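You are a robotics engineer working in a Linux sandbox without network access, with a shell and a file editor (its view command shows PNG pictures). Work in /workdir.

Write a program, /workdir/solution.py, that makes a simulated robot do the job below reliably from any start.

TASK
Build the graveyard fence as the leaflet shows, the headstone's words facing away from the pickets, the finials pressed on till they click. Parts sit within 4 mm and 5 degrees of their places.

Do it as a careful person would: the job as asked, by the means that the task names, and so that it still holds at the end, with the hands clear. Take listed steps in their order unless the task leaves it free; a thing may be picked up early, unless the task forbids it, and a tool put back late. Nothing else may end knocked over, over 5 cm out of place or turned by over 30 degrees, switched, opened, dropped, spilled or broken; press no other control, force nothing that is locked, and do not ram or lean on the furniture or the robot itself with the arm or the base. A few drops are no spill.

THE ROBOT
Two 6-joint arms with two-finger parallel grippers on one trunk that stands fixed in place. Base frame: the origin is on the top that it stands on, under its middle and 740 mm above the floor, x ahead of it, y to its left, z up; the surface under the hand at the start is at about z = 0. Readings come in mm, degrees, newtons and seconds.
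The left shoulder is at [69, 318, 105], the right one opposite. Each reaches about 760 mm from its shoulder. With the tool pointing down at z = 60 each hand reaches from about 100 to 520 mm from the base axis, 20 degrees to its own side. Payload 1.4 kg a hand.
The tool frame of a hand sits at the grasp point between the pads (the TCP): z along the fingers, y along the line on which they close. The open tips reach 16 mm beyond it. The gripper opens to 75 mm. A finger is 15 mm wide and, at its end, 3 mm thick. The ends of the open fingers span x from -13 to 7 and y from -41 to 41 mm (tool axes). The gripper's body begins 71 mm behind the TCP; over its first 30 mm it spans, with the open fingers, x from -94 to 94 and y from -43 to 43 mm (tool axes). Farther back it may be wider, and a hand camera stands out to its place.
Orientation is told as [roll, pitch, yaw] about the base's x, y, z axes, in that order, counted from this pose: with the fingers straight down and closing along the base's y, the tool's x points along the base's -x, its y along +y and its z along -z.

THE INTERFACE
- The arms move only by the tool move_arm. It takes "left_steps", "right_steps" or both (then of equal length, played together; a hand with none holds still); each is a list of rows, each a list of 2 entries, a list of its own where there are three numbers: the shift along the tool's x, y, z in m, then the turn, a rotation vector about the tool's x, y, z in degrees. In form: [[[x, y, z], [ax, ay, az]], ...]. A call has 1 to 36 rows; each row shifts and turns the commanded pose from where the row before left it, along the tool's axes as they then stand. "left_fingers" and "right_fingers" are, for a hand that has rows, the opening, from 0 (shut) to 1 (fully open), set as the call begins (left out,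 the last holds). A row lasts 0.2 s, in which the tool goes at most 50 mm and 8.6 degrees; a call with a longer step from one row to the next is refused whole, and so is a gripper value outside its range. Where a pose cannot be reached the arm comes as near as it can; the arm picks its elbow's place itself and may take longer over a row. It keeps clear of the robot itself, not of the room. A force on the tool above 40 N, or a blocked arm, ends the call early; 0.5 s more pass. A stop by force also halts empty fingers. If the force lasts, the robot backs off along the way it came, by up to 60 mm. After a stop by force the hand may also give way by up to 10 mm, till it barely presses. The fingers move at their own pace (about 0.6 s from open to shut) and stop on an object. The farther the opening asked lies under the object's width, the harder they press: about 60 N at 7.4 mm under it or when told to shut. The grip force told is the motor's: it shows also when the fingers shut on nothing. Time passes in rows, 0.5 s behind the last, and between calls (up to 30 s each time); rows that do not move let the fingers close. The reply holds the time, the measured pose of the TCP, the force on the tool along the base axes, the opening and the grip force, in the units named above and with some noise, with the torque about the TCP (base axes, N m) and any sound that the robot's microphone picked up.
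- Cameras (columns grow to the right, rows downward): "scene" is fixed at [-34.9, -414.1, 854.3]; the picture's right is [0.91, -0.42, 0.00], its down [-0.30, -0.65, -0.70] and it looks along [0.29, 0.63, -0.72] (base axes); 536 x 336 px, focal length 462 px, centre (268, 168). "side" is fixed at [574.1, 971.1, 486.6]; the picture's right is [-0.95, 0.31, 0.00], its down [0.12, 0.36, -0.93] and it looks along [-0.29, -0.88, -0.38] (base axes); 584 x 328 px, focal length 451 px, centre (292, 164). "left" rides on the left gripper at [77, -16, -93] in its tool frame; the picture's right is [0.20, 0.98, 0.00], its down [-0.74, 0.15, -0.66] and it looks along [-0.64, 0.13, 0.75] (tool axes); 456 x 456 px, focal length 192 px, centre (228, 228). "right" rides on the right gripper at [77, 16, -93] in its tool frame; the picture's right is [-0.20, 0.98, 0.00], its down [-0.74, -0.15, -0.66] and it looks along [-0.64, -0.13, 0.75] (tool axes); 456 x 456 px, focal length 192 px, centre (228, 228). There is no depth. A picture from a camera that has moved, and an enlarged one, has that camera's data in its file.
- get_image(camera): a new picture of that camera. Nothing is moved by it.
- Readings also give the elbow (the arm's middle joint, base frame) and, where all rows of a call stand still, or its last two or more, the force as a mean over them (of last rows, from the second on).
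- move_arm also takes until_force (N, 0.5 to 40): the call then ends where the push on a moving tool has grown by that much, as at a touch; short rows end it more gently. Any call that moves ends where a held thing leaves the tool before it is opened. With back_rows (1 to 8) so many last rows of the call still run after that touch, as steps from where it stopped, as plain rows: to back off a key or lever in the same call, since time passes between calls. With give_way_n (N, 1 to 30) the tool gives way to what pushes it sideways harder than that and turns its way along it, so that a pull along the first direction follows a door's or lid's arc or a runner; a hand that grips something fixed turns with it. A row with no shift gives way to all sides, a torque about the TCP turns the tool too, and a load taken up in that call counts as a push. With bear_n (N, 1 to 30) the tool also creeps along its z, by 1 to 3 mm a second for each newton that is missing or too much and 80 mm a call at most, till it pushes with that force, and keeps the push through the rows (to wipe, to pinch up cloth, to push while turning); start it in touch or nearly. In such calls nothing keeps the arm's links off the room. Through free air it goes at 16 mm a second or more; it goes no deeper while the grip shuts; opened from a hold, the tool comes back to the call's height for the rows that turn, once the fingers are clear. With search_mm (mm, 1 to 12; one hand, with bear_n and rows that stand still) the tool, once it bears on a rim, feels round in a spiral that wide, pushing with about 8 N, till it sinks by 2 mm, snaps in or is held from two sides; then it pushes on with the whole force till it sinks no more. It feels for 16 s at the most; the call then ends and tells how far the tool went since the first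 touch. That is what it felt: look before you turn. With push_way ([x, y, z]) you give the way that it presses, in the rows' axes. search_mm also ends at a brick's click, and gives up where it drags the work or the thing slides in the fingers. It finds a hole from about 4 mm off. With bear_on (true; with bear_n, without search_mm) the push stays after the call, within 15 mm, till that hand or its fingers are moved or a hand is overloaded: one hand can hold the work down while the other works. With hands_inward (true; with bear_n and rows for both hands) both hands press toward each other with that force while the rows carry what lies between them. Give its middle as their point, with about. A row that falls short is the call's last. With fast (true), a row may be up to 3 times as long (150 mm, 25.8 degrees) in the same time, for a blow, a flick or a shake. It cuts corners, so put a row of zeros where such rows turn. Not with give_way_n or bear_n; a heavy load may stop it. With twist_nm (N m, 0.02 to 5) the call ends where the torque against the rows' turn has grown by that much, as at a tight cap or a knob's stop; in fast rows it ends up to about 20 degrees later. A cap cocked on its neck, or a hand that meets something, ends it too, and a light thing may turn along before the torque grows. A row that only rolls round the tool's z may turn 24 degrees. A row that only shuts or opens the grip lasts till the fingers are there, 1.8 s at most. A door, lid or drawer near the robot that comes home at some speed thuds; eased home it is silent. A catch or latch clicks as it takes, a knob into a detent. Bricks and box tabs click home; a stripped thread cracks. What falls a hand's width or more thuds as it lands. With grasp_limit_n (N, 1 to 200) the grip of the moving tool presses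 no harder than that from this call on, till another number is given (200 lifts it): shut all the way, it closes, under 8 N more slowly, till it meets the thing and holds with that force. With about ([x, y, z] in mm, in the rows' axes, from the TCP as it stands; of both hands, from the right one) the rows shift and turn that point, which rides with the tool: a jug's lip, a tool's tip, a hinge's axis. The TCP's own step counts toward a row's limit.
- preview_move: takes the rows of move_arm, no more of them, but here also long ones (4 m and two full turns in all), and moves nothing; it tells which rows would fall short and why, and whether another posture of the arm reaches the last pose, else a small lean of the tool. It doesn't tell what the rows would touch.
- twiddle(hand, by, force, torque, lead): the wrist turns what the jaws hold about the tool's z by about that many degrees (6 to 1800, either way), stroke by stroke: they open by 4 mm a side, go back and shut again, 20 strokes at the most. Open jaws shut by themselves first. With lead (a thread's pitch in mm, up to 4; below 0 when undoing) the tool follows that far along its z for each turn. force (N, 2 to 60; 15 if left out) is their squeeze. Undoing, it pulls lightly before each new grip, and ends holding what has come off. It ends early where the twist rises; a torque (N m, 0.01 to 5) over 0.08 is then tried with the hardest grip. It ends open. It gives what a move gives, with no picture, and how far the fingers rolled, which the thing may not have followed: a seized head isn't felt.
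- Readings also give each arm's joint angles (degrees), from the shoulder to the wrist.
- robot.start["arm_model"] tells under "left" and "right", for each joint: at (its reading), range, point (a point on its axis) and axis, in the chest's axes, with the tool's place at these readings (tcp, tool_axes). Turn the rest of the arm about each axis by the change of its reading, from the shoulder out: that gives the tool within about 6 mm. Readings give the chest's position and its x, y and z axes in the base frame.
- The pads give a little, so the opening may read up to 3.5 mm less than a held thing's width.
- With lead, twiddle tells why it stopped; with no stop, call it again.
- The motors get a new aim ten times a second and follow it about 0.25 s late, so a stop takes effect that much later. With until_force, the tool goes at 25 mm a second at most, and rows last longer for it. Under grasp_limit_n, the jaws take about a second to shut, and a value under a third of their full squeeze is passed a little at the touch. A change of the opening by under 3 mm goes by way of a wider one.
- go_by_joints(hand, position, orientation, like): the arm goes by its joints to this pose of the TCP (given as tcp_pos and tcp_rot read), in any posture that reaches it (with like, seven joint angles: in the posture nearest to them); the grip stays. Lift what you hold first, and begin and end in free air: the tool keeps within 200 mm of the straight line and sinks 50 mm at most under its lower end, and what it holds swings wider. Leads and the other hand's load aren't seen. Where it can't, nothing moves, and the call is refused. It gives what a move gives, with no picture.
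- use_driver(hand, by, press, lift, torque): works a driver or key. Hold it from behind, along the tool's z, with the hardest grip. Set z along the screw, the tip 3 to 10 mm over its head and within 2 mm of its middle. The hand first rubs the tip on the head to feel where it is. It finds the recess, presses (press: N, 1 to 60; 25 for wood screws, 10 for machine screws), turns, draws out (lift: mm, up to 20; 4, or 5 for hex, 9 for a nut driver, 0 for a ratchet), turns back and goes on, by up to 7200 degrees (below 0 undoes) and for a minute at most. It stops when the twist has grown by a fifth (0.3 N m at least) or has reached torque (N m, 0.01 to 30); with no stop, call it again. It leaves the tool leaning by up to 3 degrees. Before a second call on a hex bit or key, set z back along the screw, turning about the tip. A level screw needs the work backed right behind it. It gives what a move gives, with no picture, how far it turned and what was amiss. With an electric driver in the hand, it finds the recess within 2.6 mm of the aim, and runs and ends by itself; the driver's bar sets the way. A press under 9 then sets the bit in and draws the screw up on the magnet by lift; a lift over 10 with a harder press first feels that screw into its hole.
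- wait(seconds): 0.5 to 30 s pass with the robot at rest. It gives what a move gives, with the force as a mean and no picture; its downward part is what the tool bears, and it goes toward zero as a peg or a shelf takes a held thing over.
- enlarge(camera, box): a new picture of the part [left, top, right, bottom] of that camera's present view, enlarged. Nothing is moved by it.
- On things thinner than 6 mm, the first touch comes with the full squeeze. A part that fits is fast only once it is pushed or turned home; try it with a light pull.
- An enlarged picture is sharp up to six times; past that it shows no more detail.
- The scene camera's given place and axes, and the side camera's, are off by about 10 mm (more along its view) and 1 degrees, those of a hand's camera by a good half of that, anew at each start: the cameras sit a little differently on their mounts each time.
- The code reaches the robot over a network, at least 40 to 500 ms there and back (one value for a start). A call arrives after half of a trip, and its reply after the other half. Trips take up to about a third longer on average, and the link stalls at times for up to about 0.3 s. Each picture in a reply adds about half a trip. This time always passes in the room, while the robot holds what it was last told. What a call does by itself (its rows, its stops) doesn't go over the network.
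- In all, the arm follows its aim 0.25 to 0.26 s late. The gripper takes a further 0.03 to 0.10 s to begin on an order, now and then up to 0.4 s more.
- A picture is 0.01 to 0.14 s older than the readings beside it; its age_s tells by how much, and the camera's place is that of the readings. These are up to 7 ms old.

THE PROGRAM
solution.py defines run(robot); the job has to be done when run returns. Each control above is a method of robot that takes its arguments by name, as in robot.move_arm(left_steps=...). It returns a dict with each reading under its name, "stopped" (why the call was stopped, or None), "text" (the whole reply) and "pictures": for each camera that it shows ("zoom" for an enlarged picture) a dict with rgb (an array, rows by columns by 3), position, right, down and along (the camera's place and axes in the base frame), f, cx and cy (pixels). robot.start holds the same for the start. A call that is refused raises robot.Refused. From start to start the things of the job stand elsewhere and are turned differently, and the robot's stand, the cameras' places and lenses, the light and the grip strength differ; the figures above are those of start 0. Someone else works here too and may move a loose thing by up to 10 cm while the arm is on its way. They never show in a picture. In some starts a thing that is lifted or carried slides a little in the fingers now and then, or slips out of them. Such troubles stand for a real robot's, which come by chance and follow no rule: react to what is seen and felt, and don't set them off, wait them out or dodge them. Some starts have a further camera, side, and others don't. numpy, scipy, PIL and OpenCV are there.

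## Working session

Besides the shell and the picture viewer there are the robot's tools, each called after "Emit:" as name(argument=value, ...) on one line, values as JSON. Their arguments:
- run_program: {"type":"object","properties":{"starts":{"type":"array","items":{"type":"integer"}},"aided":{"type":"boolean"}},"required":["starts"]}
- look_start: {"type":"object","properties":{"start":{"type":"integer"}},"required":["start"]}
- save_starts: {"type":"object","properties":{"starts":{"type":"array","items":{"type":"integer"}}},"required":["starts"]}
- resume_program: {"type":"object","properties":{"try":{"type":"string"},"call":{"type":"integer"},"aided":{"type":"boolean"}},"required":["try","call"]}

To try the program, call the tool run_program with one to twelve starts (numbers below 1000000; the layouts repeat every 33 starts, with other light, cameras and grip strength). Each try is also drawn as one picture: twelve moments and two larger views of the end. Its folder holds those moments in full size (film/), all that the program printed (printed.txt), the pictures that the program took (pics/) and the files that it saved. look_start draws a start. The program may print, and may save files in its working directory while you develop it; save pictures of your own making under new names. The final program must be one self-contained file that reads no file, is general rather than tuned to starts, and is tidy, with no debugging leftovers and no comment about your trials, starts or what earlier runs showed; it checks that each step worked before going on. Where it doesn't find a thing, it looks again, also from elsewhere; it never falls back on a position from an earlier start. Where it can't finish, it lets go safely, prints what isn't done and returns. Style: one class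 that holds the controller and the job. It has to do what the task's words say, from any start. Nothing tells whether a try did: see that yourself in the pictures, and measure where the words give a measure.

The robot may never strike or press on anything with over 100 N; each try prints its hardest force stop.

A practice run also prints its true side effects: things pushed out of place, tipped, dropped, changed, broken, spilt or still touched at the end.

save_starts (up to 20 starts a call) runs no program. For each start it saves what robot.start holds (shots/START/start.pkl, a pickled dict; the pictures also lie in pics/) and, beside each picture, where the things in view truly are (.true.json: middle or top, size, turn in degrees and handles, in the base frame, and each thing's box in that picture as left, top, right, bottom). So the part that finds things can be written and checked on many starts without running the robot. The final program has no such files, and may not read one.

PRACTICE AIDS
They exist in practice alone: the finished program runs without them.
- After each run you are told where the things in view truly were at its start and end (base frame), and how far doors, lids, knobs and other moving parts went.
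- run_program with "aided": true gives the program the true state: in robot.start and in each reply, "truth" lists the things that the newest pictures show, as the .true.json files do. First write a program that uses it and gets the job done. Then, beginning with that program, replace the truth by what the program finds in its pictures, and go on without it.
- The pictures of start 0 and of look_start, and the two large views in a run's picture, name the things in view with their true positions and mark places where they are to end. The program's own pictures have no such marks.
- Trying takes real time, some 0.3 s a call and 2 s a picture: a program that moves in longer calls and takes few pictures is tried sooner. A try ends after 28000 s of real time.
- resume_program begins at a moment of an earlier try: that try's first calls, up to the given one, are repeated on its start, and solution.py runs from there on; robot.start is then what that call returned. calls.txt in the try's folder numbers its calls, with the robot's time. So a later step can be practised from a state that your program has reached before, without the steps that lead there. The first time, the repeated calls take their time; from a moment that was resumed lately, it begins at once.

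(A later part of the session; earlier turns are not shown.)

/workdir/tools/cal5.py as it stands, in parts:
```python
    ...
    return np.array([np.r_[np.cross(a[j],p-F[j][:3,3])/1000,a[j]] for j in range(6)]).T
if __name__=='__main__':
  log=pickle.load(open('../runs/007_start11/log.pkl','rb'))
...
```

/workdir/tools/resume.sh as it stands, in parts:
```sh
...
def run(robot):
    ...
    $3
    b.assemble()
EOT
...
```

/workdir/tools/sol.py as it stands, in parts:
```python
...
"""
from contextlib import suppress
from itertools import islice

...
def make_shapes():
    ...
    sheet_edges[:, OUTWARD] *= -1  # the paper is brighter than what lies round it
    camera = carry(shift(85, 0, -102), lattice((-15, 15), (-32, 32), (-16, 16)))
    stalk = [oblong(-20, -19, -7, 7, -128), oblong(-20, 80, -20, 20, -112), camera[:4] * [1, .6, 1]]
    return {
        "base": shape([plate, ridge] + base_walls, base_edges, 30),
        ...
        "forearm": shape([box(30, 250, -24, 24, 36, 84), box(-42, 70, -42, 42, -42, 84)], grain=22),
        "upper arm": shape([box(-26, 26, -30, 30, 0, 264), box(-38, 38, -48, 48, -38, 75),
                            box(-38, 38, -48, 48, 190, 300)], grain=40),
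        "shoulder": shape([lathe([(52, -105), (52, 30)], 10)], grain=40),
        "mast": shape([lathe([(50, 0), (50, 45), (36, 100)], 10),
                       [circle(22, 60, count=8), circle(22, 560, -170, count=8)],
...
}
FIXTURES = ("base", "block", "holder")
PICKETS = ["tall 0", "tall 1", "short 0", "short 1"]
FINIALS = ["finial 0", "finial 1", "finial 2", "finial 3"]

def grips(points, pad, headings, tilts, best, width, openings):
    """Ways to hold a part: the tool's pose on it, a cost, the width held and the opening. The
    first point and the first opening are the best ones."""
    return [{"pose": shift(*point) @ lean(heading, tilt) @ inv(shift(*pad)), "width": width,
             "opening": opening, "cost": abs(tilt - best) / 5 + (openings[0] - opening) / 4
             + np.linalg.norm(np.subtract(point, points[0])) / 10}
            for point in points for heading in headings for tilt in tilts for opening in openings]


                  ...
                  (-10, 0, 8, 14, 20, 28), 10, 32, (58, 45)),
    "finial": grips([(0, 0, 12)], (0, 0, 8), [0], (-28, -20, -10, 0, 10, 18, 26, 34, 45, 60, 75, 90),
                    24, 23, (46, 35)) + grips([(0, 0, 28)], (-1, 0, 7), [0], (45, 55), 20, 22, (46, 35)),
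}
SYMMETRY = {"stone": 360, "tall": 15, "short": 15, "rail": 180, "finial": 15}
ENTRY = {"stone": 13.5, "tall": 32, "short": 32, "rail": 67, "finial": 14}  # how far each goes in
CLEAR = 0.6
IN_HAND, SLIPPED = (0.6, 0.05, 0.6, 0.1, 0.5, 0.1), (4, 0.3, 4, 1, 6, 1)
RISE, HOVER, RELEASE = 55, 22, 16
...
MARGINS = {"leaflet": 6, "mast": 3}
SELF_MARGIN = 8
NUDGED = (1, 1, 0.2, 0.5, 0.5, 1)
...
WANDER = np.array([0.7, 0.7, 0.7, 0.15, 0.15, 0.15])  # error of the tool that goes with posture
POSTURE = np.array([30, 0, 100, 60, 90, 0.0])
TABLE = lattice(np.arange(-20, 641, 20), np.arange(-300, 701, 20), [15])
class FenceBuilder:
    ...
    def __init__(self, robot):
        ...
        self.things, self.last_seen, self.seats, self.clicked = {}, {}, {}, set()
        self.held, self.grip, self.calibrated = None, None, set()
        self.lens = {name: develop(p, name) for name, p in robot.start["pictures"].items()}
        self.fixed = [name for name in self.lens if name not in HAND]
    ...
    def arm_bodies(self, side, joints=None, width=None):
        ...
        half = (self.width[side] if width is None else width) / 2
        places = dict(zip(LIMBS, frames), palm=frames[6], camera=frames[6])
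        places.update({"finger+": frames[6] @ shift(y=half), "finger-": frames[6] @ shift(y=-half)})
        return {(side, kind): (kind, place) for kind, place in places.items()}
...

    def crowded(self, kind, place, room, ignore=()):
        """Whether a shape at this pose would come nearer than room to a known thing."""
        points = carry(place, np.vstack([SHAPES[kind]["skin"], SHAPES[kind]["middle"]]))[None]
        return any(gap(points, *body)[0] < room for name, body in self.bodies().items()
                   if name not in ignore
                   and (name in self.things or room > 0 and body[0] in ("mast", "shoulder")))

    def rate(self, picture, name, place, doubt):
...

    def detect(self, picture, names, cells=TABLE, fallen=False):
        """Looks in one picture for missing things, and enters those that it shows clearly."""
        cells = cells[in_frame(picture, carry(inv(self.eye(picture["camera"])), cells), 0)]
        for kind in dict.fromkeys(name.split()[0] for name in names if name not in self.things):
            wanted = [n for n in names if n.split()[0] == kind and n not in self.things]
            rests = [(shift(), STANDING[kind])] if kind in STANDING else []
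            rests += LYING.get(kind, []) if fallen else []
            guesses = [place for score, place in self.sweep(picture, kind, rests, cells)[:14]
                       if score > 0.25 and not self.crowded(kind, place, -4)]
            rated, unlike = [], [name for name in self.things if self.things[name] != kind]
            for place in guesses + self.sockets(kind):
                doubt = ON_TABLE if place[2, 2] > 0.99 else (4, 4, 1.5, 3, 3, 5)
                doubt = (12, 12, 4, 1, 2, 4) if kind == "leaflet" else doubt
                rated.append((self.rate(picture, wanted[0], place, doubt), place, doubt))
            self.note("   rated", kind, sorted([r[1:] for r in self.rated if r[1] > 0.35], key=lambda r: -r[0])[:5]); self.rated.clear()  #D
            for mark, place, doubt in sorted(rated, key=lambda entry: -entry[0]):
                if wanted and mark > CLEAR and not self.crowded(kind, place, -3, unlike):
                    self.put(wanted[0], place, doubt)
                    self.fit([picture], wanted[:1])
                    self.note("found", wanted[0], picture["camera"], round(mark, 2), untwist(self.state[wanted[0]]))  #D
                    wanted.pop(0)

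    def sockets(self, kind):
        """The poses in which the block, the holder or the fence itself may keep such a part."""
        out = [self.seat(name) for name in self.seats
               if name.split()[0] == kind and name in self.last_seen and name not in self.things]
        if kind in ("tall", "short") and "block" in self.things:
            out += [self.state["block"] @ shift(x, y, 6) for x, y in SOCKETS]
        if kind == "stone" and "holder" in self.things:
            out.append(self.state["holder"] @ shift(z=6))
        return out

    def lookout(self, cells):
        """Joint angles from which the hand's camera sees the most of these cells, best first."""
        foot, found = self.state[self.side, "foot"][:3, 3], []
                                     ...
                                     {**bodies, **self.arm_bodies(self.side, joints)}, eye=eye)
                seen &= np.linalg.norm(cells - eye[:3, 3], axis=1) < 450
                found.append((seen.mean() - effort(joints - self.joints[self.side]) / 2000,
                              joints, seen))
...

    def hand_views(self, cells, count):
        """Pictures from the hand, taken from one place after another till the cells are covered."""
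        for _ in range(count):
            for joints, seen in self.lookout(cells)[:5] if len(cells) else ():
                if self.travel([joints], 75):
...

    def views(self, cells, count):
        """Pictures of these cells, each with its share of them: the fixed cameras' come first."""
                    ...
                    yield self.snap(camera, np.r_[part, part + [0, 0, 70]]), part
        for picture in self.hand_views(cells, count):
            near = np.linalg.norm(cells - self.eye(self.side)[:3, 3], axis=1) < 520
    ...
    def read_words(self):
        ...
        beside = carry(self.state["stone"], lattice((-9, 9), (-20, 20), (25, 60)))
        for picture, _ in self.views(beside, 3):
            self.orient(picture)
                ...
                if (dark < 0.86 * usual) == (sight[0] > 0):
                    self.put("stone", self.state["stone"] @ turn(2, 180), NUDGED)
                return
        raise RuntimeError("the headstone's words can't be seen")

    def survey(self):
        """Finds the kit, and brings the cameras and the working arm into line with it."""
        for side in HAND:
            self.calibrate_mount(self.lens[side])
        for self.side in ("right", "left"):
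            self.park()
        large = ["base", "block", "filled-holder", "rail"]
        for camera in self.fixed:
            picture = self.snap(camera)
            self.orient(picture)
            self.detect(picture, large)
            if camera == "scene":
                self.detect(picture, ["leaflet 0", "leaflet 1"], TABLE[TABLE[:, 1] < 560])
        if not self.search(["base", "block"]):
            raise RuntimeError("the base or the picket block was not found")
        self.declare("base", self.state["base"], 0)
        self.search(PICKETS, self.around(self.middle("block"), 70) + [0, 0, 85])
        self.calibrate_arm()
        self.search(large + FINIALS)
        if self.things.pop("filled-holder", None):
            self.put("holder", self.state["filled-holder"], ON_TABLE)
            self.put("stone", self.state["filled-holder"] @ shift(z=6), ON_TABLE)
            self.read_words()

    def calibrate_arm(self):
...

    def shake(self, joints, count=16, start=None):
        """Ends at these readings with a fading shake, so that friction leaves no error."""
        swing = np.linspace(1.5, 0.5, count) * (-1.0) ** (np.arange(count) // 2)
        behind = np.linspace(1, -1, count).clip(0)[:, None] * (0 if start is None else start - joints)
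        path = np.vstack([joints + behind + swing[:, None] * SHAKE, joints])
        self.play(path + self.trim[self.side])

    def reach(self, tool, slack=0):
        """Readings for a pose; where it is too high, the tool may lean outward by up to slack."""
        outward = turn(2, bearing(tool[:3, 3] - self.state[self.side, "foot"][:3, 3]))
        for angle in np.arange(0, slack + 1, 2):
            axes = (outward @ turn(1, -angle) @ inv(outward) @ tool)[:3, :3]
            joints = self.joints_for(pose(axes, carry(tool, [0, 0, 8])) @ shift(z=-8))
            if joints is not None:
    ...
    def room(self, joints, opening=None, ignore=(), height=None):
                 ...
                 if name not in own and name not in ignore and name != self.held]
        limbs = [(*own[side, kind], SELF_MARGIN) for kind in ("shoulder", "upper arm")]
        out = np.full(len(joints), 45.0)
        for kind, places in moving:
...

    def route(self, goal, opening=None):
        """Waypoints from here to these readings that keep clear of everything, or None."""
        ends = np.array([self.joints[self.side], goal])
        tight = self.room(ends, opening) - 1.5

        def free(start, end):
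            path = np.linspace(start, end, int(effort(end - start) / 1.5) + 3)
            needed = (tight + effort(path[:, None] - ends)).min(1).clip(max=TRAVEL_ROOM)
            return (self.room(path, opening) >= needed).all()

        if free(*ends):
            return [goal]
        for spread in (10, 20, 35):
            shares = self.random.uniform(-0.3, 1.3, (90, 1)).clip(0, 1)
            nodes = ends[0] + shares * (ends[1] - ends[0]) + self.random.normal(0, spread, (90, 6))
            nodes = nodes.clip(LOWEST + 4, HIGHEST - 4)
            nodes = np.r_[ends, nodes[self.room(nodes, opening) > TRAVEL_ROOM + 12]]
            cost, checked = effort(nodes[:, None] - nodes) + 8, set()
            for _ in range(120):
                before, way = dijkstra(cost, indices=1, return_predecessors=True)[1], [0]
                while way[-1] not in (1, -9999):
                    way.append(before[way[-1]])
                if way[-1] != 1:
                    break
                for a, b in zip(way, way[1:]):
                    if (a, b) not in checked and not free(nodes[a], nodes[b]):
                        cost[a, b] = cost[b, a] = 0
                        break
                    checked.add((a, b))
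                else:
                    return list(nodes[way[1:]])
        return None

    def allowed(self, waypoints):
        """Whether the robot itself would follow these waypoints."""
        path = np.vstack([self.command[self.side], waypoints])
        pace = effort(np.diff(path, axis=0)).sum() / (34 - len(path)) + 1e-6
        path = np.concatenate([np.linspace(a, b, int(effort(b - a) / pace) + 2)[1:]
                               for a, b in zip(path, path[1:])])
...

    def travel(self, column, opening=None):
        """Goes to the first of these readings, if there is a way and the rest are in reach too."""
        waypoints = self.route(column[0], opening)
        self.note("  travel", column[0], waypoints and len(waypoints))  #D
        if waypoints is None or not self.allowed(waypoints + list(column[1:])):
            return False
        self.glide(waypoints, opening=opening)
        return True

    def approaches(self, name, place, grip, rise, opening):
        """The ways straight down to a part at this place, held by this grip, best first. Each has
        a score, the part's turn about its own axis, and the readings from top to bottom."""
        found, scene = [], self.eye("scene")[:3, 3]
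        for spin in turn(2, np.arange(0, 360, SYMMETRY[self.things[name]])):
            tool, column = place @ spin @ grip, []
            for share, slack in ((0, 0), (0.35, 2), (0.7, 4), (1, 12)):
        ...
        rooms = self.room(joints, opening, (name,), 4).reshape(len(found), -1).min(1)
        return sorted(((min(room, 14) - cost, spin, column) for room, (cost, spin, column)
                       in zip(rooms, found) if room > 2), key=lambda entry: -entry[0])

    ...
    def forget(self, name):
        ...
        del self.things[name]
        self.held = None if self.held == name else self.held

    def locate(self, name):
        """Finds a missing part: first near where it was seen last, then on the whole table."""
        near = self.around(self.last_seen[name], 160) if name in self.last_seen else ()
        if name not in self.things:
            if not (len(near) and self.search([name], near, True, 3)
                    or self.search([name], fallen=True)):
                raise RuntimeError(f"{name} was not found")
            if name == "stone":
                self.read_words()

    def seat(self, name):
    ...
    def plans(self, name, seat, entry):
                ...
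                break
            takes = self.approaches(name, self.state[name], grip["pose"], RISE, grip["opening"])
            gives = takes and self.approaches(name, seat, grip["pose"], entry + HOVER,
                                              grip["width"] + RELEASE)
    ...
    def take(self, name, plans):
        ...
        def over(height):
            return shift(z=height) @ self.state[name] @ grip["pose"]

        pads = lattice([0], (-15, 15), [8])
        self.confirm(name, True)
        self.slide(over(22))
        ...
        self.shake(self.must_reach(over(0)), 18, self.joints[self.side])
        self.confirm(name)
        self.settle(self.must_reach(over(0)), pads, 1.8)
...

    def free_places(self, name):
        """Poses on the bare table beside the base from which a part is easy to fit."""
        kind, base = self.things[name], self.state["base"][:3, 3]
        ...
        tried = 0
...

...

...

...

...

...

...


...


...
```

```bash
cd /workdir; cat > /tmp/ed1.py <<'EOF'
from ed import *
rep('''    camera = carry(shift(85, 0, -102), lattice((-15, 15), (-32, 32), (-16, 16)))
    stalk = [oblong(-20, -19, -7, 7, -128), oblong(-20, 80, -20, 20, -112), camera[:4] * [1, .6, 1]]
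''','''    camera = carry(shift(88, 0, -104) @ turn(1, -41), lattice(*[(-15, 15)] * 3))
    stalk = [oblong(-20, -19, -8, 8, -128), oblong(-20, 80, -9, 9, -112), oblong(70, 80, -9, 9, -92)]
    dome = [np.r_[circle(r, z, y=72, count=12), circle(r, z, y=-72, count=12)]
            for r, z in ((48, 0), (47, 45), (34, 66), (12, 79))]
''')
rep('''        "mast": shape(''','''        "guard": shape([dome, lathe([(65, 0), (64, 112), (46, 142), (15, 159)], 16)], grain=200),
        "mast": shape(''')
rep('''        places = dict(zip(LIMBS, frames), palm=frames[6], camera=frames[6])
''','''        places = dict(zip(LIMBS, frames), palm=frames[6], camera=frames[6] @ turn(2, 12 * HAND[side]))
''')
rep('''def grips(points, pad, headings, tilts, best, width, openings):
    """Ways to hold a part: the tool's pose on it, a cost, the width held and the opening. The
    first point and the first opening are the best ones."""
    return [{"pose": shift(*point) @ lean(heading, tilt) @ inv(shift(*pad)), "width": width,
             "opening": opening, "cost": abs(tilt - best) / 5 + (openings[0] - opening) / 4
             + np.linalg.norm(np.subtract(point, points[0])) / 10}
            for point in points for heading in headings for tilt in tilts for opening in openings]
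''','''def grips(points, pad, headings, tilts, best, width, openings, cants=(0,)):
    """Ways to hold a part: the tool's pose on it, a cost, the width held and the opening. The
    first point and the first opening are the best ones. A hand that is short of room may come
    canted to one side; the closing pads then tip the part into line."""
    return [{"pose": shift(*point) @ lean(heading, tilt) @ inv(shift(*pad)),
             "cant": shift(*pad) @ turn(0, cant) @ inv(shift(*pad)),
             "width": width, "opening": opening,
             "cost": abs(tilt - best) / 5 + (openings[0] - opening) / 4 + abs(cant) / 2.5
             + np.linalg.norm(np.subtract(point, points[0])) / 10}
            for point, heading, tilt, opening, cant in product(points, headings, tilts, openings, cants)]
''')
rep('from itertools import islice','from itertools import islice, product')
rep('''    "finial": grips([(0, 0, 12)], (0, 0, 8), [0], (-28, -20, -10, 0, 10, 18, 26, 34, 45, 60, 75, 90),
                    24, 23, (46, 35)) + grips([(0, 0, 28)], (-1, 0, 7), [0], (45, 55), 20, 22, (46, 35)),
''','''    "finial": grips([(0, 0, 12)], (0, 0, 8), [0], (-20, -10, 0, 10, 18, 26, 34, 45, 60, 75, 90), 24,
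                    23, (46, 35))
    + grips([(0, 0, 16)], (0, 0, 7), [0], (-10, 0, 10, 20), 20, 23, [39], (-16, -8, 8, 16))
    + grips([(0, 0, 28)], (-1, 0, 7), [0], (45, 55), 20, 22, (46, 35)),
''')
rep('''            takes = self.approaches(name, self.state[name], grip["pose"], RISE, grip["opening"])
''','''            takes = self.approaches(name, self.state[name], grip["pose"] @ grip["cant"], RISE,
                                    grip["opening"])
''')
rep('''            return shift(z=height) @ self.state[name] @ grip["pose"]
''','''            return shift(z=height) @ self.state[name] @ grip["pose"] @ grip["cant"]
''')
rep('''        limbs = [(*own[side, kind], SELF_MARGIN) for kind in ("shoulder", "upper arm")]
''','''        believed = own[side, "palm"][1] @ inv(FOOT[side] @ chain(side, joints)[6])
        limbs = [(*own[side, kind], SELF_MARGIN) for kind in ("shoulder", "upper arm")]
        limbs += [("guard", believed @ foot, 2) for foot in FOOT.values()]
''')
rep('''shape([box(-26, 26, -30, 30, 0, 264), box(-38, 38, -48, 48, -38, 75),
                            box(-38, 38, -48, 48, 190, 300)], grain=40),''','''shape([box(-26, 26, -30, 30, 0, 264), box(-38, 38, -48, 48, 190, 300),
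                            lathe([(34, -30), (34, 75)], 10), box(-26, 26, -44, 44, -30, 60)], grain=40),''')
rep('SELF_MARGIN = 8','SELF_MARGIN = 3')
EOF
tools/py /tmp/ed1.py; ./build.sh; cat > tools/t9.py <<'EOF'
from ck import *
import sys
from truth import truth
def world(s):
    class R: start=pickle.load(open(f'../shots/{s}/start.pkl','rb'))
    b=FenceBuilder(R);T=truth(s);b.note=lambda *a:0
    b.joints['right']=np.array([-55,0,90,60,90,0.]);b.joints['left']=np.array([-75,-10,90,60,90,0.])
    ys=[t['centre'][1] for t in T if 'picket' in t['name']];by=(min(ys)+max(ys))/2
    b.put('base',shift(256,by-205),[0]*6);b.put('block',shift(250,by),[0]*6);b.put('holder',shift(330,by-410),[0]*6);b.put('stone',shift(330,by-410,6),[0]*6)
    for n,x,y in zip(PICKETS,(278,278,222,222),(-28,28,-28,28)): b.put(n,shift(x,by+y,6),[0]*6)
    k=0
    for t in T:
        P=shift(*t['centre'][:2])@turn(2,t['yaw']+90)
        if t['name']=='finial' and k<4: b.put(f'finial {k}',P,[0]*6);k+=1
        if 'rail' in t['name']: b.put('rail',P,[0]*6)
        if t['name']=='fence leaflet': b.put('leaflet 0',P,[0]*6)
    b.read_leaflet();return b
if __name__=='__main__':
  for s in map(int,sys.argv[1:]):
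    b=world(s)
    for n in FINIALS:
        p=b.state[n][:2,3]
        if np.hypot(*(p-[60,300]))>145: continue
        o=f"{s} {p.round()} f={b.foresee(n,b.state[n]):.0f}"
        for b.side in HAND:
            t0=time.time();pl=b.plans(n,shift(330,-130),20)
            if pl:
                sc,g,col=pl[0];o+=f" | {b.side[0]} s{sc:.0f} room {b.room(np.array(col),g['opening'],(n,),1).min():.0f} cant {untwist(g['cant'])[3]:.0f} tilt {np.degrees(np.arcsin(-g['pose'][2,0])):.0f} op {g['opening']} {col[-1].round()} {time.time()-t0:.0f}s"
        b.side='left';print(o.replace('  ',' ').replace('. ',' '),flush=True)
EOF
tools/py t9.py 0 4 5 6 8 10 13 > /tmp/o1 & tools/py t9.py 16 18 19 20 23 28 31 > /tmp/o2; wait; cat /tmp/o1 /tmp/o2
```

```text
0 [156 230.] f=1 | l s10 room 7 cant 8 tilt 20 op 39 [ 24 -31 149 60 68 -67.] 2s | r s7 room 7 cant -8 tilt 20 op 39 [77 57 42 59 82 1.] 1s
4 [136 192.] f=0 | l s5 room 15 cant -8 tilt 0 op 39 [ 45 -15 141 60 95 55.] 2s | r s6 room 7 cant -16 tilt 20 op 39 [76 42 70 44 76 7.] 2s
5 [130 187.] f=-3 | l s4 room 5 cant 16 tilt 20 op 39 [ 44 -17 143 62 66 -72.] 2s | r s6 room 4 cant 0 tilt 45 op 46 [ 73 32 92 25 54 -46.] 2s
6 [122 217.] f=-inf | l s-9 room 6 cant -16 tilt -10 op 39 [ 37 -8 140 66 92 51.] 2s
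8 [137 186.] f=1 | l s6 room 3 cant 8 tilt 20 op 39 [ 46 -24 145 59 68 -73.] 2s | r s7 room 6 cant 0 tilt 45 op 46 [ 71 36 82 39 49 -59.] 2s
10 [134 209.] f=-8
13 [180 250.] f=-inf | r s-1 room 6 cant 0 tilt 45 op 46 [78 36 85 12 91 1.] 1s
16 [174 287.] f=-3 | l s5 room 2 cant 8 tilt 20 op 39 [ -5 -30 149 62 68 -74.] 2s | r s4 room 3 cant 0 tilt 34 op 35 [79 57 46 41 88 -4.] 1s
18 [150 233.] f=-0 | l s4 room 11 cant -8 tilt 0 op 39 [ 24 -21 145 62 94 58.] 2s | r s7 room 8 cant -16 tilt 20 op 39 [75 59 38 62 73 -3.] 1s
19 [138 181.] f=4 | l s10 room 7 cant 8 tilt 20 op 39 [ 47 -23 145 58 68 -72.] 2s | r s10 room 9 cant 0 tilt 45 op 46 [ 72 28 95 22 57 -41.] 2s
20 [161 265.] f=-0 | l s4 room 6 cant -16 tilt 20 op 39 [ 33 -20 145 67 112 83.] 2s | r s6 room 6 cant 0 tilt 45 op 35 [ 72 57 44 53 51 -55.] 1s
23 [ 27 166.] f=-inf | l s-7 room 4 cant -16 tilt 0 op 39 [115 -10 139 57 105 24.] 2s | r s-2 room 2 cant 8 tilt -10 op 39 [103 37 80 54 100 -91.] 2s
23 [158 343.] f=-inf | l s3 room 10 cant 16 tilt 20 op 39 [-32 -17 143 70 71 -96.] 2s
28 [128 183.] f=-0 | r s-4 room 9 cant 0 tilt 55 op 46 [ 74 21 115 -8 63 -21.] 2s
31 [ 24 169.] f=-11 | l s-7 room 5 cant 0 tilt -20 op 35 [ 90  3 133 62 83 20.] 2s | r s-1 room 5 cant 8 tilt -10 op 39 [ 103  35  83  51  99 -101.] 1s
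```

```bash
cd /workdir; cat > /tmp/exp.py <<'EOF'
def run(robot):
    b = FenceBuilder(robot)
    for b.side in ("right", "left"):
        b.park()
    def q(r, z=100): return solve_joints("left", turn(2, 80) @ shift(r, 0, z - 105) @ lean(0, 0))
    def go(path, tag):
        r = robot.move_arm(**b.rows(np.array(path))); b.read(r); b.command["left"] = path[-1]
        print(tag, (b.joints["left"] - path[-1]).round(1), np.hypot(*(np.array(r["left_tcp_pos"][:2]) - [60, 300])).round(1), r["stopped"], "|", r["text"].split("time:")[0][:420])
    b.glide([q(220)]); go([q(200)], "a"); go([q(220)], "b")
    go([q(r) for r in (200, 180, 160, 140, 120, 100, 120, 140, 160, 180, 200, 220)], "in-call")
    go([q(200), q(220)], "again")
    r = b.reply; T = FOOT["left"] @ chain("left", q(220))[6]
    def home():
        r = robot.go_by_joints(hand="left", position=T[:3, 3].tolist(), orientation=Rotation.from_matrix((T @ inv(lean(0, 0)))[:3, :3]).as_euler("xyz", degrees=True).tolist(), like=b.reply["left_joint angles"]); b.read(r); b.command["left"] = q(220)
    home(); go([q(200), q(220)], "home")
    go([q(r) for r in (200, 180, 160, 140, 120, 100)], "end")
    go([q(r) for r in (120, 140, 160, 180, 200, 220)], "back")
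    print(b.reply["text"])
EOF
./build.sh /tmp/exp.py
```

```text
(no output)
```

Emit:
run_program(starts=[3], aided=true)

```text
start 3: the program ran to its end; ended at 24 s after 11 calls; force stops 0; side effects: none; picture: runs/014_start3/film.png
truly, at the start (base frame, mm): short picket middle [222.0, 353.0, 74.0], turned -90.0 degrees; tall picket middle [278.0, 353.0, 89.0], turned -90.0 degrees; tall picket middle [278.0, 298.0, 89.0], turned -81.0 degrees; short picket middle [222.0, 297.0, 74.0], turned -90.0 degrees; fence cross rail middle [317.0, 134.0, 6.0], turned -90.0 degrees; small headstone middle [330.0, -85.0, 44.0], turned -90.0 degrees; finial middle [381.0, 77.0, 24.0], turned -90.0 degrees; finial middle [140.0, 28.0, 24.0], turned 91.0 degrees; finial middle [154.0, -92.0, 24.0], turned 55.0 degrees; finial middle [269.0, -152.0, 24.0], turned -82.0 degrees; bat head middle [312.0, -223.0, 25.0], turned -150.0 degrees; fence leaflet middle [585.0, 236.0, 133.0], turned -103.0 degrees; right bat wing middle [234.0, -277.0, 8.0], turned 180.0 degrees; bat body middle [257.0, -435.0, 42.0], turned 180.0 degrees; bat leaflet middle [614.0, -435.0, 133.0], turned -90.0 degrees
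truly, at the end (base frame, mm): short picket middle [222.0, 353.0, 74.0], turned -90.0 degrees; tall picket middle [278.0, 353.0, 89.0], turned -90.0 degrees; tall picket middle [278.0, 298.0, 89.0], turned -81.0 degrees; short picket middle [222.0, 297.0, 74.0], turned -90.0 degrees; fence cross rail middle [317.0, 134.0, 6.0], turned -90.0 degrees; small headstone middle [330.0, -85.0, 44.0], turned -90.0 degrees; finial middle [381.0, 77.0, 24.0], turned -90.0 degrees; finial middle [140.0, 28.0, 24.0], turned 91.0 degrees; finial middle [154.0, -92.0, 24.0], turned 55.0 degrees; finial middle [269.0, -152.0, 24.0], turned -82.0 degrees; bat body middle [257.0, -435.0, 42.0], turned 180.0 degrees
a [ 0.1  1.3 -1.3  0.2 -0.2  0.3] 204.9 None | 
b [ 0.1 -0.8  1.1  0.4 -0.2  0.2] 213.5 None | 
in-call [  0.5 -25.7  18.5   5.6  -0.3   1.1] 114.7 None | 
again [  0.5 -25.7  18.5   5.8  -0.3   1.1] 113.6 None | 
home [-0.3 -1.   1.2  0.8 -0.2 -0.2] 211.1 None | 
end [ 0.4  2.2 -1.6 -2.2 -0.3  1. ] 115.5 None | 
back [-0.2  0.5 -0.1  0.9 -0.2 -0.3] 216.5 None | 
time: 24.1
left_tcp_pos: [97.2, 513.3, 99.3]
left_tcp_rot: [-0.2, 1.3, 79.9]
left_wrist_force: [-1.1, -2.5, -0.4]
left_ft_torque: [-0.08, 0.01, -0.02]
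left_width: 74.9
left_finger_force: 0.0
left_joint angles: [-80.3, -1.0, 0.0, 111.7, 70.6, 89.8, -0.3]
left_elbow: [63.1, 315.1, 369.4]
right_tcp_pos: [305.0, -733.9, 286.7]
right_tcp_rot: [-1.1, -45.7, -59.5]
right_wrist_force: [-0.5, 0.7, -0.5]
right_ft_torque: [-0.01, 0.04, 0.03]
right_width: 74.9
right_finger_force: 0.0
right_joint angles: [-60.3, 32.0, 0.0, 33.3, 69.1, 90.6, -0.5]
right_elbow: [138.9, -439.1, 329.1]
left joints allow a turn about the tool's z of: [120.0, -120.0]
chest position: [-0.1, 0.1, 105.0]
chest axes: [[1.0, 0.0, 0.0], [0.0, 1.0, 0.0], [0.0, 0.0, 1.0]]
```

```bash
cd /workdir; cat runs/014*/printed.txt
```

```text
a [ 0.1  1.3 -1.3  0.2 -0.2  0.3] 204.9 None | 
b [ 0.1 -0.8  1.1  0.4 -0.2  0.2] 213.5 None | 
in-call [  0.5 -25.7  18.5   5.6  -0.3   1.1] 114.7 None | 
again [  0.5 -25.7  18.5   5.8  -0.3   1.1] 113.6 None | 
home [-0.3 -1.   1.2  0.8 -0.2 -0.2] 211.1 None | 
end [ 0.4  2.2 -1.6 -2.2 -0.3  1. ] 115.5 None | 
back [-0.2  0.5 -0.1  0.9 -0.2 -0.3] 216.5 None | 
time: 24.1
left_tcp_pos: [97.2, 513.3, 99.3]
left_tcp_rot: [-0.2, 1.3, 79.9]
left_wrist_force: [-1.1, -2.5, -0.4]
left_ft_torque: [-0.08, 0.01, -0.02]
left_width: 74.9
left_finger_force: 0.0
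left_joint angles: [-80.3, -1.0, 0.0, 111.7, 70.6, 89.8, -0.3]
left_elbow: [63.1, 315.1, 369.4]
right_tcp_pos: [305.0, -733.9, 286.7]
right_tcp_rot: [-1.1, -45.7, -59.5]
right_wrist_force: [-0.5, 0.7, -0.5]
right_ft_torque: [-0.01, 0.04, 0.03]
right_width: 74.9
right_finger_force: 0.0
right_joint angles: [-60.3, 32.0, 0.0, 33.3, 69.1, 90.6, -0.5]
right_elbow: [138.9, -439.1, 329.1]
left joints allow a turn about the tool's z of: [120.0, -120.0]
chest position: [-0.1, 0.1, 105.0]
chest axes: [[1.0, 0.0, 0.0], [0.0, 1.0, 0.0], [0.0, 0.0, 1.0]]
```

```bash
cd /workdir; cat > /tmp/ed2.py <<'EOF'
from ed import *
method('shake','''
    def shake(self, joints, count=16, start=None):
        """Ends at these readings with a fading shake, so that friction leaves no error. Close to
        the robot's own body the shake is smaller."""
        swing = np.outer(np.linspace(1.5, 0.5, count) * (-1.0) ** (np.arange(count) // 2), SHAKE)
        behind = np.outer(np.linspace(1, -1, count).clip(0), 0 if start is None else start - joints)
        for size in (1, 0.6, 0):
            path = np.vstack([joints + behind + size * swing, joints]) + self.trim[self.side]
            if self.allowed(path):
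                self.play(path)
                return
        raise RuntimeError("a pose is too near the robot's own body")
''')
method('allowed','''
    def allowed(self, path):
        """Whether the robot itself would follow these joint angles."""
        try:
            reply = self.robot.preview_move(**self.rows(np.clip(path, LOWEST, HIGHEST)))
        except self.robot.Refused:
            return False
        if "fall short" in reply["text"]: self.note("  preview", len(path), reply["text"][27:170])  #D
        return "fall short" not in reply["text"]
''')
method('travel','''
    def travel(self, column, opening=None):
        """Goes to the first of these readings, if there is a way and the rest are in reach too."""
        waypoints = self.route(column[0], opening)
        self.note("  travel", column[0], waypoints and len(waypoints))  #D
        if waypoints is None:
            return False
        path = np.vstack([self.command[self.side], *waypoints, *column[1:]])
        pace = effort(np.diff(path, axis=0)).sum() / (34 - len(path)) + 1e-6
        if not self.allowed(np.concatenate([np.linspace(a, b, int(effort(b - a) / pace) + 2)[1:]
                                            for a, b in zip(path, path[1:])])):
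            return False
        self.glide(waypoints, opening=opening)
        return True
''')
method('route','''
    def route(self, goal, opening=None):
        """Waypoints from here to these readings that keep clear of everything, or None. Where an
        end is tight, the room asked for grows with the distance from it."""
        ends = np.array([self.joints[self.side], goal])
        tight, growth = self.room(ends, opening) - 1.5, 1.0

        def free(start, end):
            path = np.linspace(start, end, int(effort(end - start) / 1.5) + 3)
            needed = (tight + growth * effort(path[:, None] - ends)).min(1).clip(max=TRAVEL_ROOM)
            return (self.room(path, opening) >= needed).all()

        if free(*ends):
            return [goal]
        lifted = (self.reach(shift(*step) @ tool, 12) for tool in self.frames(self.side, ends)[6]
                  for step in lattice(span(25, 25), span(25, 25), (30, 70)))
        lifted = [joints for joints in lifted if joints is not None]
        for spread, growth in ((10, 1.0), (20, 0.5), (35, 0.2)):
            shares = self.random.uniform(-0.3, 1.3, (80, 1)).clip(0, 1)
            nodes = ends[0] + shares * (ends[1] - ends[0]) + self.random.normal(0, spread, (80, 6))
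            nodes = np.vstack([nodes.clip(LOWEST + 4, HIGHEST - 4), *lifted])
            nodes = np.r_[ends, nodes[self.room(nodes, opening) > TRAVEL_ROOM + 10 * growth]]
            cost, checked = effort(nodes[:, None] - nodes) + 8, set()
            for _ in range(100):
                before, way = dijkstra(cost, indices=1, return_predecessors=True)[1], [0]
                while way[-1] not in (1, -9999):
                    way.append(before[way[-1]])
                if way[-1] != 1:
                    break
                for a, b in zip(way, way[1:]):
                    if (a, b) not in checked and not free(nodes[a], nodes[b]):
                        cost[a, b] = cost[b, a] = 0
                        break
                    checked.add((a, b))
                else:
                    return list(nodes[way[1:]])
        return None
''')
rep('''        return sorted(((min(room, 14) - cost, spin, column) for room, (cost, spin, column)
                       in zip(rooms, found) if room > 2), key=lambda entry: -entry[0])''',
'''        found = [(min(room, 14) + min(room - 7, 0) - cost, spin, column)
                 for room, (cost, spin, column) in zip(rooms, found) if room > 2]
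        return sorted(found, key=lambda entry: -entry[0])''')
# finding
method('crowded','''
    def crowded(self, kind, place, room, ignore=()):
        """Whether a shape at this pose would come nearer than room to something that stands."""
        points = carry(place, np.vstack([SHAPES[kind]["skin"], SHAPES[kind]["middle"]]))[None]
        return any(gap(points, *body)[0] < room for name, body in self.bodies().items()
                   if name not in ignore and (name in self.things or body[0] in ("mast", "shoulder")))
''')
method('rate','''
    def rate(self, picture, name, place):
        """How clearly a picture shows a thing near this pose, and at which pose."""
        state, before = dict(self.state), self.doubt.copy()
        self.put(name, place, self.first_doubt(name, place))
        share, count = self.fit([picture], [name]).get(name, (0, 1))
        mark, rows = 0, self.outlines(picture, [name]).get(name)
        view, place = inv(self.eye(picture["camera"])) @ self.state[name], self.state[name]
        if rows is not None:
            match = agreement(picture, carry(view, rows[:, POINT]), trace(picture, view, rows)[1],
                              rows[:, TONE], float(np.clip(round(picture["f"] / view[2, 3]), 1, 2)))
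            mark = (share + match) / 2 - 1 / np.sqrt(count)
            self.rated.append((name, round(float(mark), 2), round(float(match), 2), round(float(share), 2), int(count), *self.state[name][:2, 3].round().astype(int).tolist()))  #D
        del self.things[name]
        self.state.update(state)
        self.doubt = np.pad(before, (0, len(self.doubt) - len(before)))
        return mark, place

    @staticmethod
    def first_doubt(name, place):
        if name.startswith("leaflet"):
            return 12, 12, 4, 1, 2, 4
        return ON_TABLE if place[2, 2] > 0.99 else (4, 4, 1.5, 3, 3, 5)
''')
method('detect','''
    def detect(self, picture, names, cells=TABLE, fallen=False):
        """Looks in one picture for missing things, and enters those that a close-up bears out."""
        camera = picture["camera"]
        cells = cells[in_frame(picture, carry(inv(self.eye(camera)), cells), 0)]
        for kind in dict.fromkeys(name.split()[0] for name in names if name not in self.things):
            wanted = [n for n in names if n.split()[0] == kind and n not in self.things]
            unlike = [name for name in self.things if self.things[name] != kind]
            rests = [(shift(), STANDING[kind])] if kind in STANDING else []
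            rests += LYING.get(kind, []) if fallen else []
            guesses = [place for score, place in self.sweep(picture, kind, rests, cells)[:14]
                       if score > 0.25 and not self.crowded(kind, place, -4)]
            rated = [self.rate(picture, wanted[0], place) for place in guesses + self.sockets(kind)]
            self.note("   rated", kind, sorted([r[1:] for r in self.rated if r[1] > 0.35], key=lambda r: -r[0])[:4]); self.rated.clear()  #D
            refuted = []
            for mark, place in sorted(rated, key=lambda entry: -entry[0]):
                if (not wanted or mark < LIKELY or self.crowded(kind, place, -3, unlike)
                        or sum(np.linalg.norm(place[:3, 3] - at) < 12 for at in refuted) > 1):
                    continue
                close = picture
                if kind in GRIPS:
                    close = self.snap(camera, carry(place, SHAPES[kind]["skin"]), 24)
                    mark, place = self.rate(close, wanted[0], place)
                    self.note("   close", self.rated[-1:]); self.rated.clear()  #D
                if mark < CLEAR:
                    refuted.append(place[:3, 3])
                    continue
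                self.put(wanted[0], place, self.first_doubt(kind, place))
                self.fit([close], wanted[:1])
                self.note("found", wanted[0], camera, round(mark, 2), untwist(self.state[wanted[0]]))  #D
                wanted.pop(0)
''')
rep('CLEAR = 0.6\n','LIKELY, CLEAR = 0.47, 0.6  # marks from which a find is looked at closely, and believed\n')
rep('FIXTURES = ("base", "block", "holder")\n','LARGE = ["base", "block", "filled-holder", "rail"]\n')
rep('''    def lookout(self, cells):
        """Joint angles from which the hand's camera sees the most of these cells, best first."""''',
'''    def lookout(self, cells, face=UP):
        """Joint angles from which the hand's camera sees the most of these cells, best first;
        face is the normal of the surface that they lie in."""''')
rep('''                seen &= np.linalg.norm(cells - eye[:3, 3], axis=1) < 450
''','''                sight = cells - eye[:3, 3]
                seen &= (np.linalg.norm(sight, axis=1) < 450) & (np.abs(unit(sight) @ face) > 0.35)
''')
rep('def hand_views(self, cells, count):','def hand_views(self, cells, count, face=UP):')
rep('self.lookout(cells)[:5]','self.lookout(cells, face)[:5]')
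rep('def views(self, cells, count):','def views(self, cells, count, face=UP):')
rep('for picture in self.hand_views(cells, count):','for picture in self.hand_views(cells, count, face):')
rep('POSTURE = np','UP = np.array([0, 0, 1.0])\nPOSTURE = np')
rep('for picture, _ in self.views(beside, 3):','for picture, _ in self.views(beside, 3, self.state["stone"][:3, 0]):')
rep('''turn(2, 180), NUDGED)
                return
''','''turn(2, 180), NUDGED)
                self.words_known = True
                return
''')
rep('''        self.held, self.grip, self.calibrated = None, None, set()
''','''        self.held, self.grip, self.calibrated, self.words_known = None, None, set(), False
''')
method('survey','''
    def survey(self):
        """Finds the kit, and brings the cameras and the working arm into line with it."""
        for self.side in ("right", "left"):
            self.park()
        for camera in self.fixed:
            picture = self.snap(camera)
            self.orient(picture)
            self.detect(picture, LARGE)
            if camera == "scene":
                self.detect(picture, ["leaflet 0", "leaflet 1"], TABLE[TABLE[:, 1] < 560])
        if not self.search(["base", "block"]):
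            raise RuntimeError("the base or the picket block was not found")
        self.declare("base", self.state["base"], 0)  # from here on, all is told relative to it
        self.search(PICKETS, self.around(self.middle("block"), 70) + [0, 0, 85])
        self.calibrate_arm()
        self.state["right", "foot"] = self.bodies()["mast"][1] @ FOOT["right"]
        self.park()
        self.search(LARGE + FINIALS)
        if self.things.pop("filled-holder", None):
            self.put("holder", self.state["filled-holder"], ON_TABLE)
            self.put("stone", self.state["filled-holder"] @ shift(z=6), ON_TABLE)
        return True
''')
method('locate','''
    def locate(self, name):
        """Finds a missing part: first near where it was seen last, then on the whole table."""
        near = self.around(self.last_seen[name], 160) if name in self.last_seen else ()
        if not (len(near) and self.search([name], near, True, 3)
                or self.search([name], fallen=True)):
            raise RuntimeError(f"{name} was not found")
        if name == "stone" and not self.words_known:
            self.read_words()
''')
rep('''        self.held = None if self.held == name else self.held
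''','''        self.held = None if self.held == name else self.held
        self.words_known &= name != "stone"
''')
method('relocate','''
    def relocate(self, name):
        """Moves a part to a free place, with a hand that gets at it."""
        options, kept = [], (dict(self.joints), self.side)
        self.joints = {self.side: self.raised(*PARKING[self.side]) for self.side in HAND}
        for place in islice(self.free_places(name), 10):
            for self.side, cost in (("right", 8), ("left", 0)):
                options += [(plan[0] - cost - 6 * self.misses[name, self.side], self.side, place)
                            for plan in self.plans(name, place, 20)[:1]]
            if len(options) >= 6:
                break
        self.joints, self.side = kept
        if not options:
            raise RuntimeError(f"no hand can get at {name}")
        _, side, place = max(options, key=lambda option: option[0])
        self.note(" RELOCATE", name, side, round(_), untwist(place))  #D
        self.misses[name, side] += 1
        self.change_hand(side)
        self.take(name, self.plans(name, place, 20))
        self.lift()
        self.set_down(place)
        self.change_hand("left")
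''')
rep('''        self.joints = {self.side: self.raised(*PARKING[self.side]) for self.side in HAND}
''','''        for self.side in HAND:
            self.joints[self.side] = self.raised(*PARKING[self.side])
''')
rep('''        self.lens = {name''','''        self.misses = Counter()
        self.lens = {name''')
rep('from contextlib','from collections import Counter\nfrom contextlib')
method('park','''
    def raised(self, heading, radius):
        """Readings that hold the hand high, in this direction from the arm's foot."""
        return self.must_reach(FOOT[self.side] @ turn(2, heading) @ shift(radius, 0, 165) @ lean(0, 35))

    def park(self):
        """Lifts the hand and turns the arm out of the cameras' way, to its own side."""
        parked = self.raised(*PARKING[self.side])
        if not self.things or not self.travel([parked]):
            self.glide([self.raised(HAND[self.side] * self.joints[self.side][0], 320), parked])
''')
method('free_places','''
    def free_places(self, name):
        """Poses on the bare table beside the base: first those from which a part is easy to fit."""
        kind, base = self.things[name], self.state["base"][:3, 3]
        rest = LYING[kind][0][0] if kind in ("tall", "short") else shift()
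        cells = self.around(base, 230)[::3]
        cells = cells[np.linalg.norm(cells - self.state["left", "foot"][:3, 3], axis=1) > 210]
        poor = []
        for cell in sorted(cells, key=lambda cell: np.linalg.norm(cell - self.middle(name))):
            for heading in [0] if kind == "finial" else self.random.permutation(8)[:4] * 45:
                place = shift(*cell[:2]) @ turn(2, heading) @ rest
                if len(poor) < 40 and not self.crowded(kind, place, 32, (name,)):
                    score = self.foresee(name, place)
                    if score > EASY[kind]:
                        yield place
                    else:
                        poor.append((score, place))
        yield from (place for _, place in sorted(poor, key=lambda entry: -entry[0]))
''')
rep('''                raise RuntimeError(f"there is no place to put {self.held} down")
        self.change_hand("left")
''','''                raise RuntimeError(f"there is no place to put {self.held} down")
        self.change_hand("left")
        return True
''')
rep('''            if not plans:
                self.relocate(name)''','''            if not plans and not self.started(name):
                self.inspect([name])
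                self.relocate(name)''')
method('assemble','''
    def inspect(self, names):
        """Looks at these parts from the hand and with the fixed cameras."""
        cells = np.concatenate([self.skin(name)[::10] for name in names])
        for _ in self.hand_views(cells, 1):
            self.confirm(names, True)
        return True

    def assemble(self):
        """Fits the parts in their order. Only a finial may be passed over."""
        for name in self.seats:
            self.note("=====", name); self.checkpoint(name)  #D
            done = any(self.attempt(self.fit_part, name, k % 3 == 2) for k in range(8))
            if not done and name not in FINIALS:
                return

    def undone(self):
        """The parts that are not in their places."""
        return [name for name in PARTS
                if not (name in self.seats and name in self.things and self.in_place(name))]
''')
method('build','''
    def build(self):
        for side in HAND:
            self.calibrate_mount(self.lens[side])
        if self.insist(self.survey):
            self.read_leaflet()
            self.checkpoint("")  #D
            self.work()
        self.insist(self.empty_hand)
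        self.attempt(self.park)
        undone = self.undone()
        print("Not done: " + ", ".join(undone) if undone else "The fence is built.")
        self.note("END", undone)  #D

    def work(self):
        for name in FINIALS + ["rail"]:
            self.insist(self.make_handy, name)
        for _ in range(2):
            self.assemble()
            fitted = [name for name in PARTS if name not in self.undone()]
            if fitted and self.insist(self.empty_hand):
                self.attempt(self.inspect, fitted)
            if not self.undone():
                return
''')
rep('''    def empty_hand(self):''','''    def insist(self, step, *args):
        return any(self.attempt(step, *args) for _ in range(3))

    def empty_hand(self):''')
rep('''

def grips(''','''PARTS = ["stone", *PICKETS, "rail", *FINIALS]


def grips(''')
method('confirm','''
    def confirm(self, names, closely=False):
        """Looks at these parts, and forgets the place of each that is not there."""
        for name in names:
            self.loosen(name, NUDGED)
        marks = self.look(np.concatenate([self.skin(name) for name in names]) if closely else None)
        gone = [name for name, (share, count) in marks.items()
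                if name in names and share < 0.55 and count > 25]
        for name in gone:
            self.forget(name)
        if gone:
            raise RuntimeError(f"{gone[0]} is not where it was")
''')
rep('self.confirm(name, True)','self.confirm([name], True)',2)
rep('self.confirm(name)','self.confirm([name])')
rep('''            fitted = [name for name in PARTS if name not in self.undone()]
''','''            fitted = sorted(set(PARTS) - set(self.undone()))
''')
EOF
tools/py /tmp/ed2.py; ./build.sh; sed -i 's/    b.assemble()/    b.work(); b.park(); b.note("END", b.undone())/' tools/resume.sh; cat > tools/t10.py <<'EOF'
from t9 import *
for s in map(int,sys.argv[1:]):
    b=world(s);t0=time.time();o=f"{s}"
    for n in FINIALS+['rail']:
        f=b.foresee(n,b.state[n]);o+=f" {f:.0f}"
        if f<EASY[b.things[n]]-7:
            def take(name,pl):
                global o
                sc,g,col=pl[0];ok=[b.route(p[2][0],p[1]['opening']) is not None for p in pl[:2]]
                o+=f"({b.state[n][:2,3].round()} {b.side[0]} s{sc:.0f} room {b.room(np.array(col),g['opening'],(n,),1).min():.0f} cant {untwist(g['cant'])[3]:.0f} tilt {np.degrees(np.arcsin(-g['pose'][2,0])):.0f} route {sum(ok)}"
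            def sd(place):
                global o
                b.state[n]=place;o+=f" ->{place[:2,3].round()})"
            b.take=take;b.lift=lambda:0;b.set_down=sd;b.change_hand=lambda s:setattr(b,'side',s)
            try:b.relocate(n)
            except RuntimeError as e:o+=f" !!{e}"
    print(o.replace('  ',' ').replace('. ',' '),f"{time.time()-t0:.0f}s",flush=True)
EOF
tools/py t10.py 0 4 5 6 8 10 13 17 > /tmp/o1 & tools/py t10.py 16 18 19 20 23 24 27 28 31 > /tmp/o2; wait; cat /tmp/o1 /tmp/o2
```

```text
0 21 16 -0([156 230.] l s11 room 10 cant 8 tilt 10 route 2 ->[140 60.]) 19 12 24s
4 -2([136 192.] l s12 room 15 cant -8 tilt 0 route 2 ->[160 20.]) 16 17 17 8 22s
5 20 17 8([321 260.] l s22 room 13 cant 0 tilt 26 route 2 ->[340 220.]) -5([130 187.] l s9 room 11 cant -8 tilt 0 route 2 ->[220 20.]) 8 35s
6 -inf([122 217.] l s-3 room 6 cant -16 tilt -10 route 2 ->[340 280.]) 17 18 18 10 27s
8 16 16 -3([137 186.] l s12 room 13 cant -8 tilt 0 route 2 ->[100 80.]) 18 9 23s
10 20 19 -12([134 209.] l s2 room 11 cant -16 tilt 0 route 2 ->[140 80.]) 19 10 20s
13 -inf([180 250.] r s8 room 6 cant 0 tilt 45 route 2 ->[140 80.]) 15 18 19 13 18s
17 7([ 75 -158.] l s5 room 3 cant 0 tilt 45 route 2 ->[ 200 -100.]) 16 18 18 -inf !!no hand can get at rail 33s
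16 19 -8([174 287.] l s1 room 3 cant -8 tilt 20 route 2 ->[360 220.]) 16 16 9 31s
18 18 -2([150 233.] l s11 room 11 cant -8 tilt 0 route 2 ->[220 120.]) 14 8([140 424.] l s14 room 11 cant 0 tilt 0 route 2 ->[160 120.]) 3 30s
19 1([138 181.] l s13 room 15 cant -8 tilt 0 route 2 ->[140 60.]) 17 18 19 13 23s
20 20 -0([161 265.] l s7 room 10 cant 8 tilt -10 route 2 ->[180 120.]) 17 15 4 21s
23 21 20 -inf([ 27 166.] l s-1 room 4 cant -16 tilt 0 route 2 ->[200 100.]) -inf([158 343.] l s9 room 10 cant -8 tilt 0 route 2 ->[340 500.]) 3 43s
24 -11([306 147.] l s19 room 13 cant 0 tilt 10 route 2 ->[360 120.]) 18 21 20 13 10s
27 9 17 12 18 8 8s
28 -2([128 183.] l s12 room 13 cant -8 tilt 0 route 2 ->[120 40.]) 7([ 80 145.] l s12 room 15 cant 0 tilt -10 route 2 ->[100 100.]) 14 19 11 37s
31 20 17 -13([ 24 169.] l s-3 room 5 cant 0 tilt -20 route 2 ->[100 80.]) -5([ 90 155.] l s8 room 13 cant -8 tilt -10 route 2 ->[160 20.]) 8 42s
```

```bash
cd /workdir; cat > /tmp/a.py <<'EOF'
from t9 import *
b=world(17);n='rail'
for P in islice(b.free_places(n),5): print(untwist(P),b.foresee(n,P))
for b.side in HAND:
    for g in GRIPS['rail']:
        a=b.approaches(n,b.state[n],g['pose'],RISE,g['opening'])
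        if a and a[0][0]-g['cost']>-3: print(b.side,g['pose'][:3,3],g['opening'],round(g['cost']),round(a[0][0]),a[0][2][-1],why(b,a[0][2][-1],g['opening'],5)[2:4])
b.side='left';n='finial 0'
for sc,g,col in b.plans(n,b.seat(n),14)[:3]: print(sc,g['cost'],col[-1],why(b,col[-1],g['opening'],4))
print({k:b.state[k][:2,3].round() for k in b.things})
EOF
tools/py /tmp/a.py
```

```text
[  60.  100.    0.   -0.   -0. -135.] 12.95557313647792
[100.  40.   0.   0.   0.   0.] 4.999440571804265
[360. 240.   0.   0.   0.   0.] 12.595922768849528
[360. 300.   0.   0.   0.   0.] 12.234642740175678
[360. 300.   0.   0.   0. 180.] 12.234642740175678
-6.9170488383690145 4.2 [ 85.4  17.8 117.1  -1.   80.4  -9.7] [(11.0, ('left', 'camera'), 'mast'), (11.0, ('left', 'finger+'), 'finial 0'), (11.0, ('left', 'finger-'), 'finial 0'), (44.0, ('left', 'palm'), 'finial 0')]
{'base': array([256., 120.]), 'block': array([250., 325.]), 'holder': array([330., -85.]), 'stone': array([330., -85.]), 'tall 0': array([278., 297.]), 'tall 1': array([278., 353.]), 'short 0': array([222., 297.]), 'short 1': array([222., 353.]), 'rail': array([140., 234.]), 'finial 0': array([  75., -158.]), 'finial 1': array([333.,  -6.]), 'finial 2': array([162., -32.]), 'finial 3': array([398.,  66.]), 'leaflet 0': array([561., 182.])}
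```

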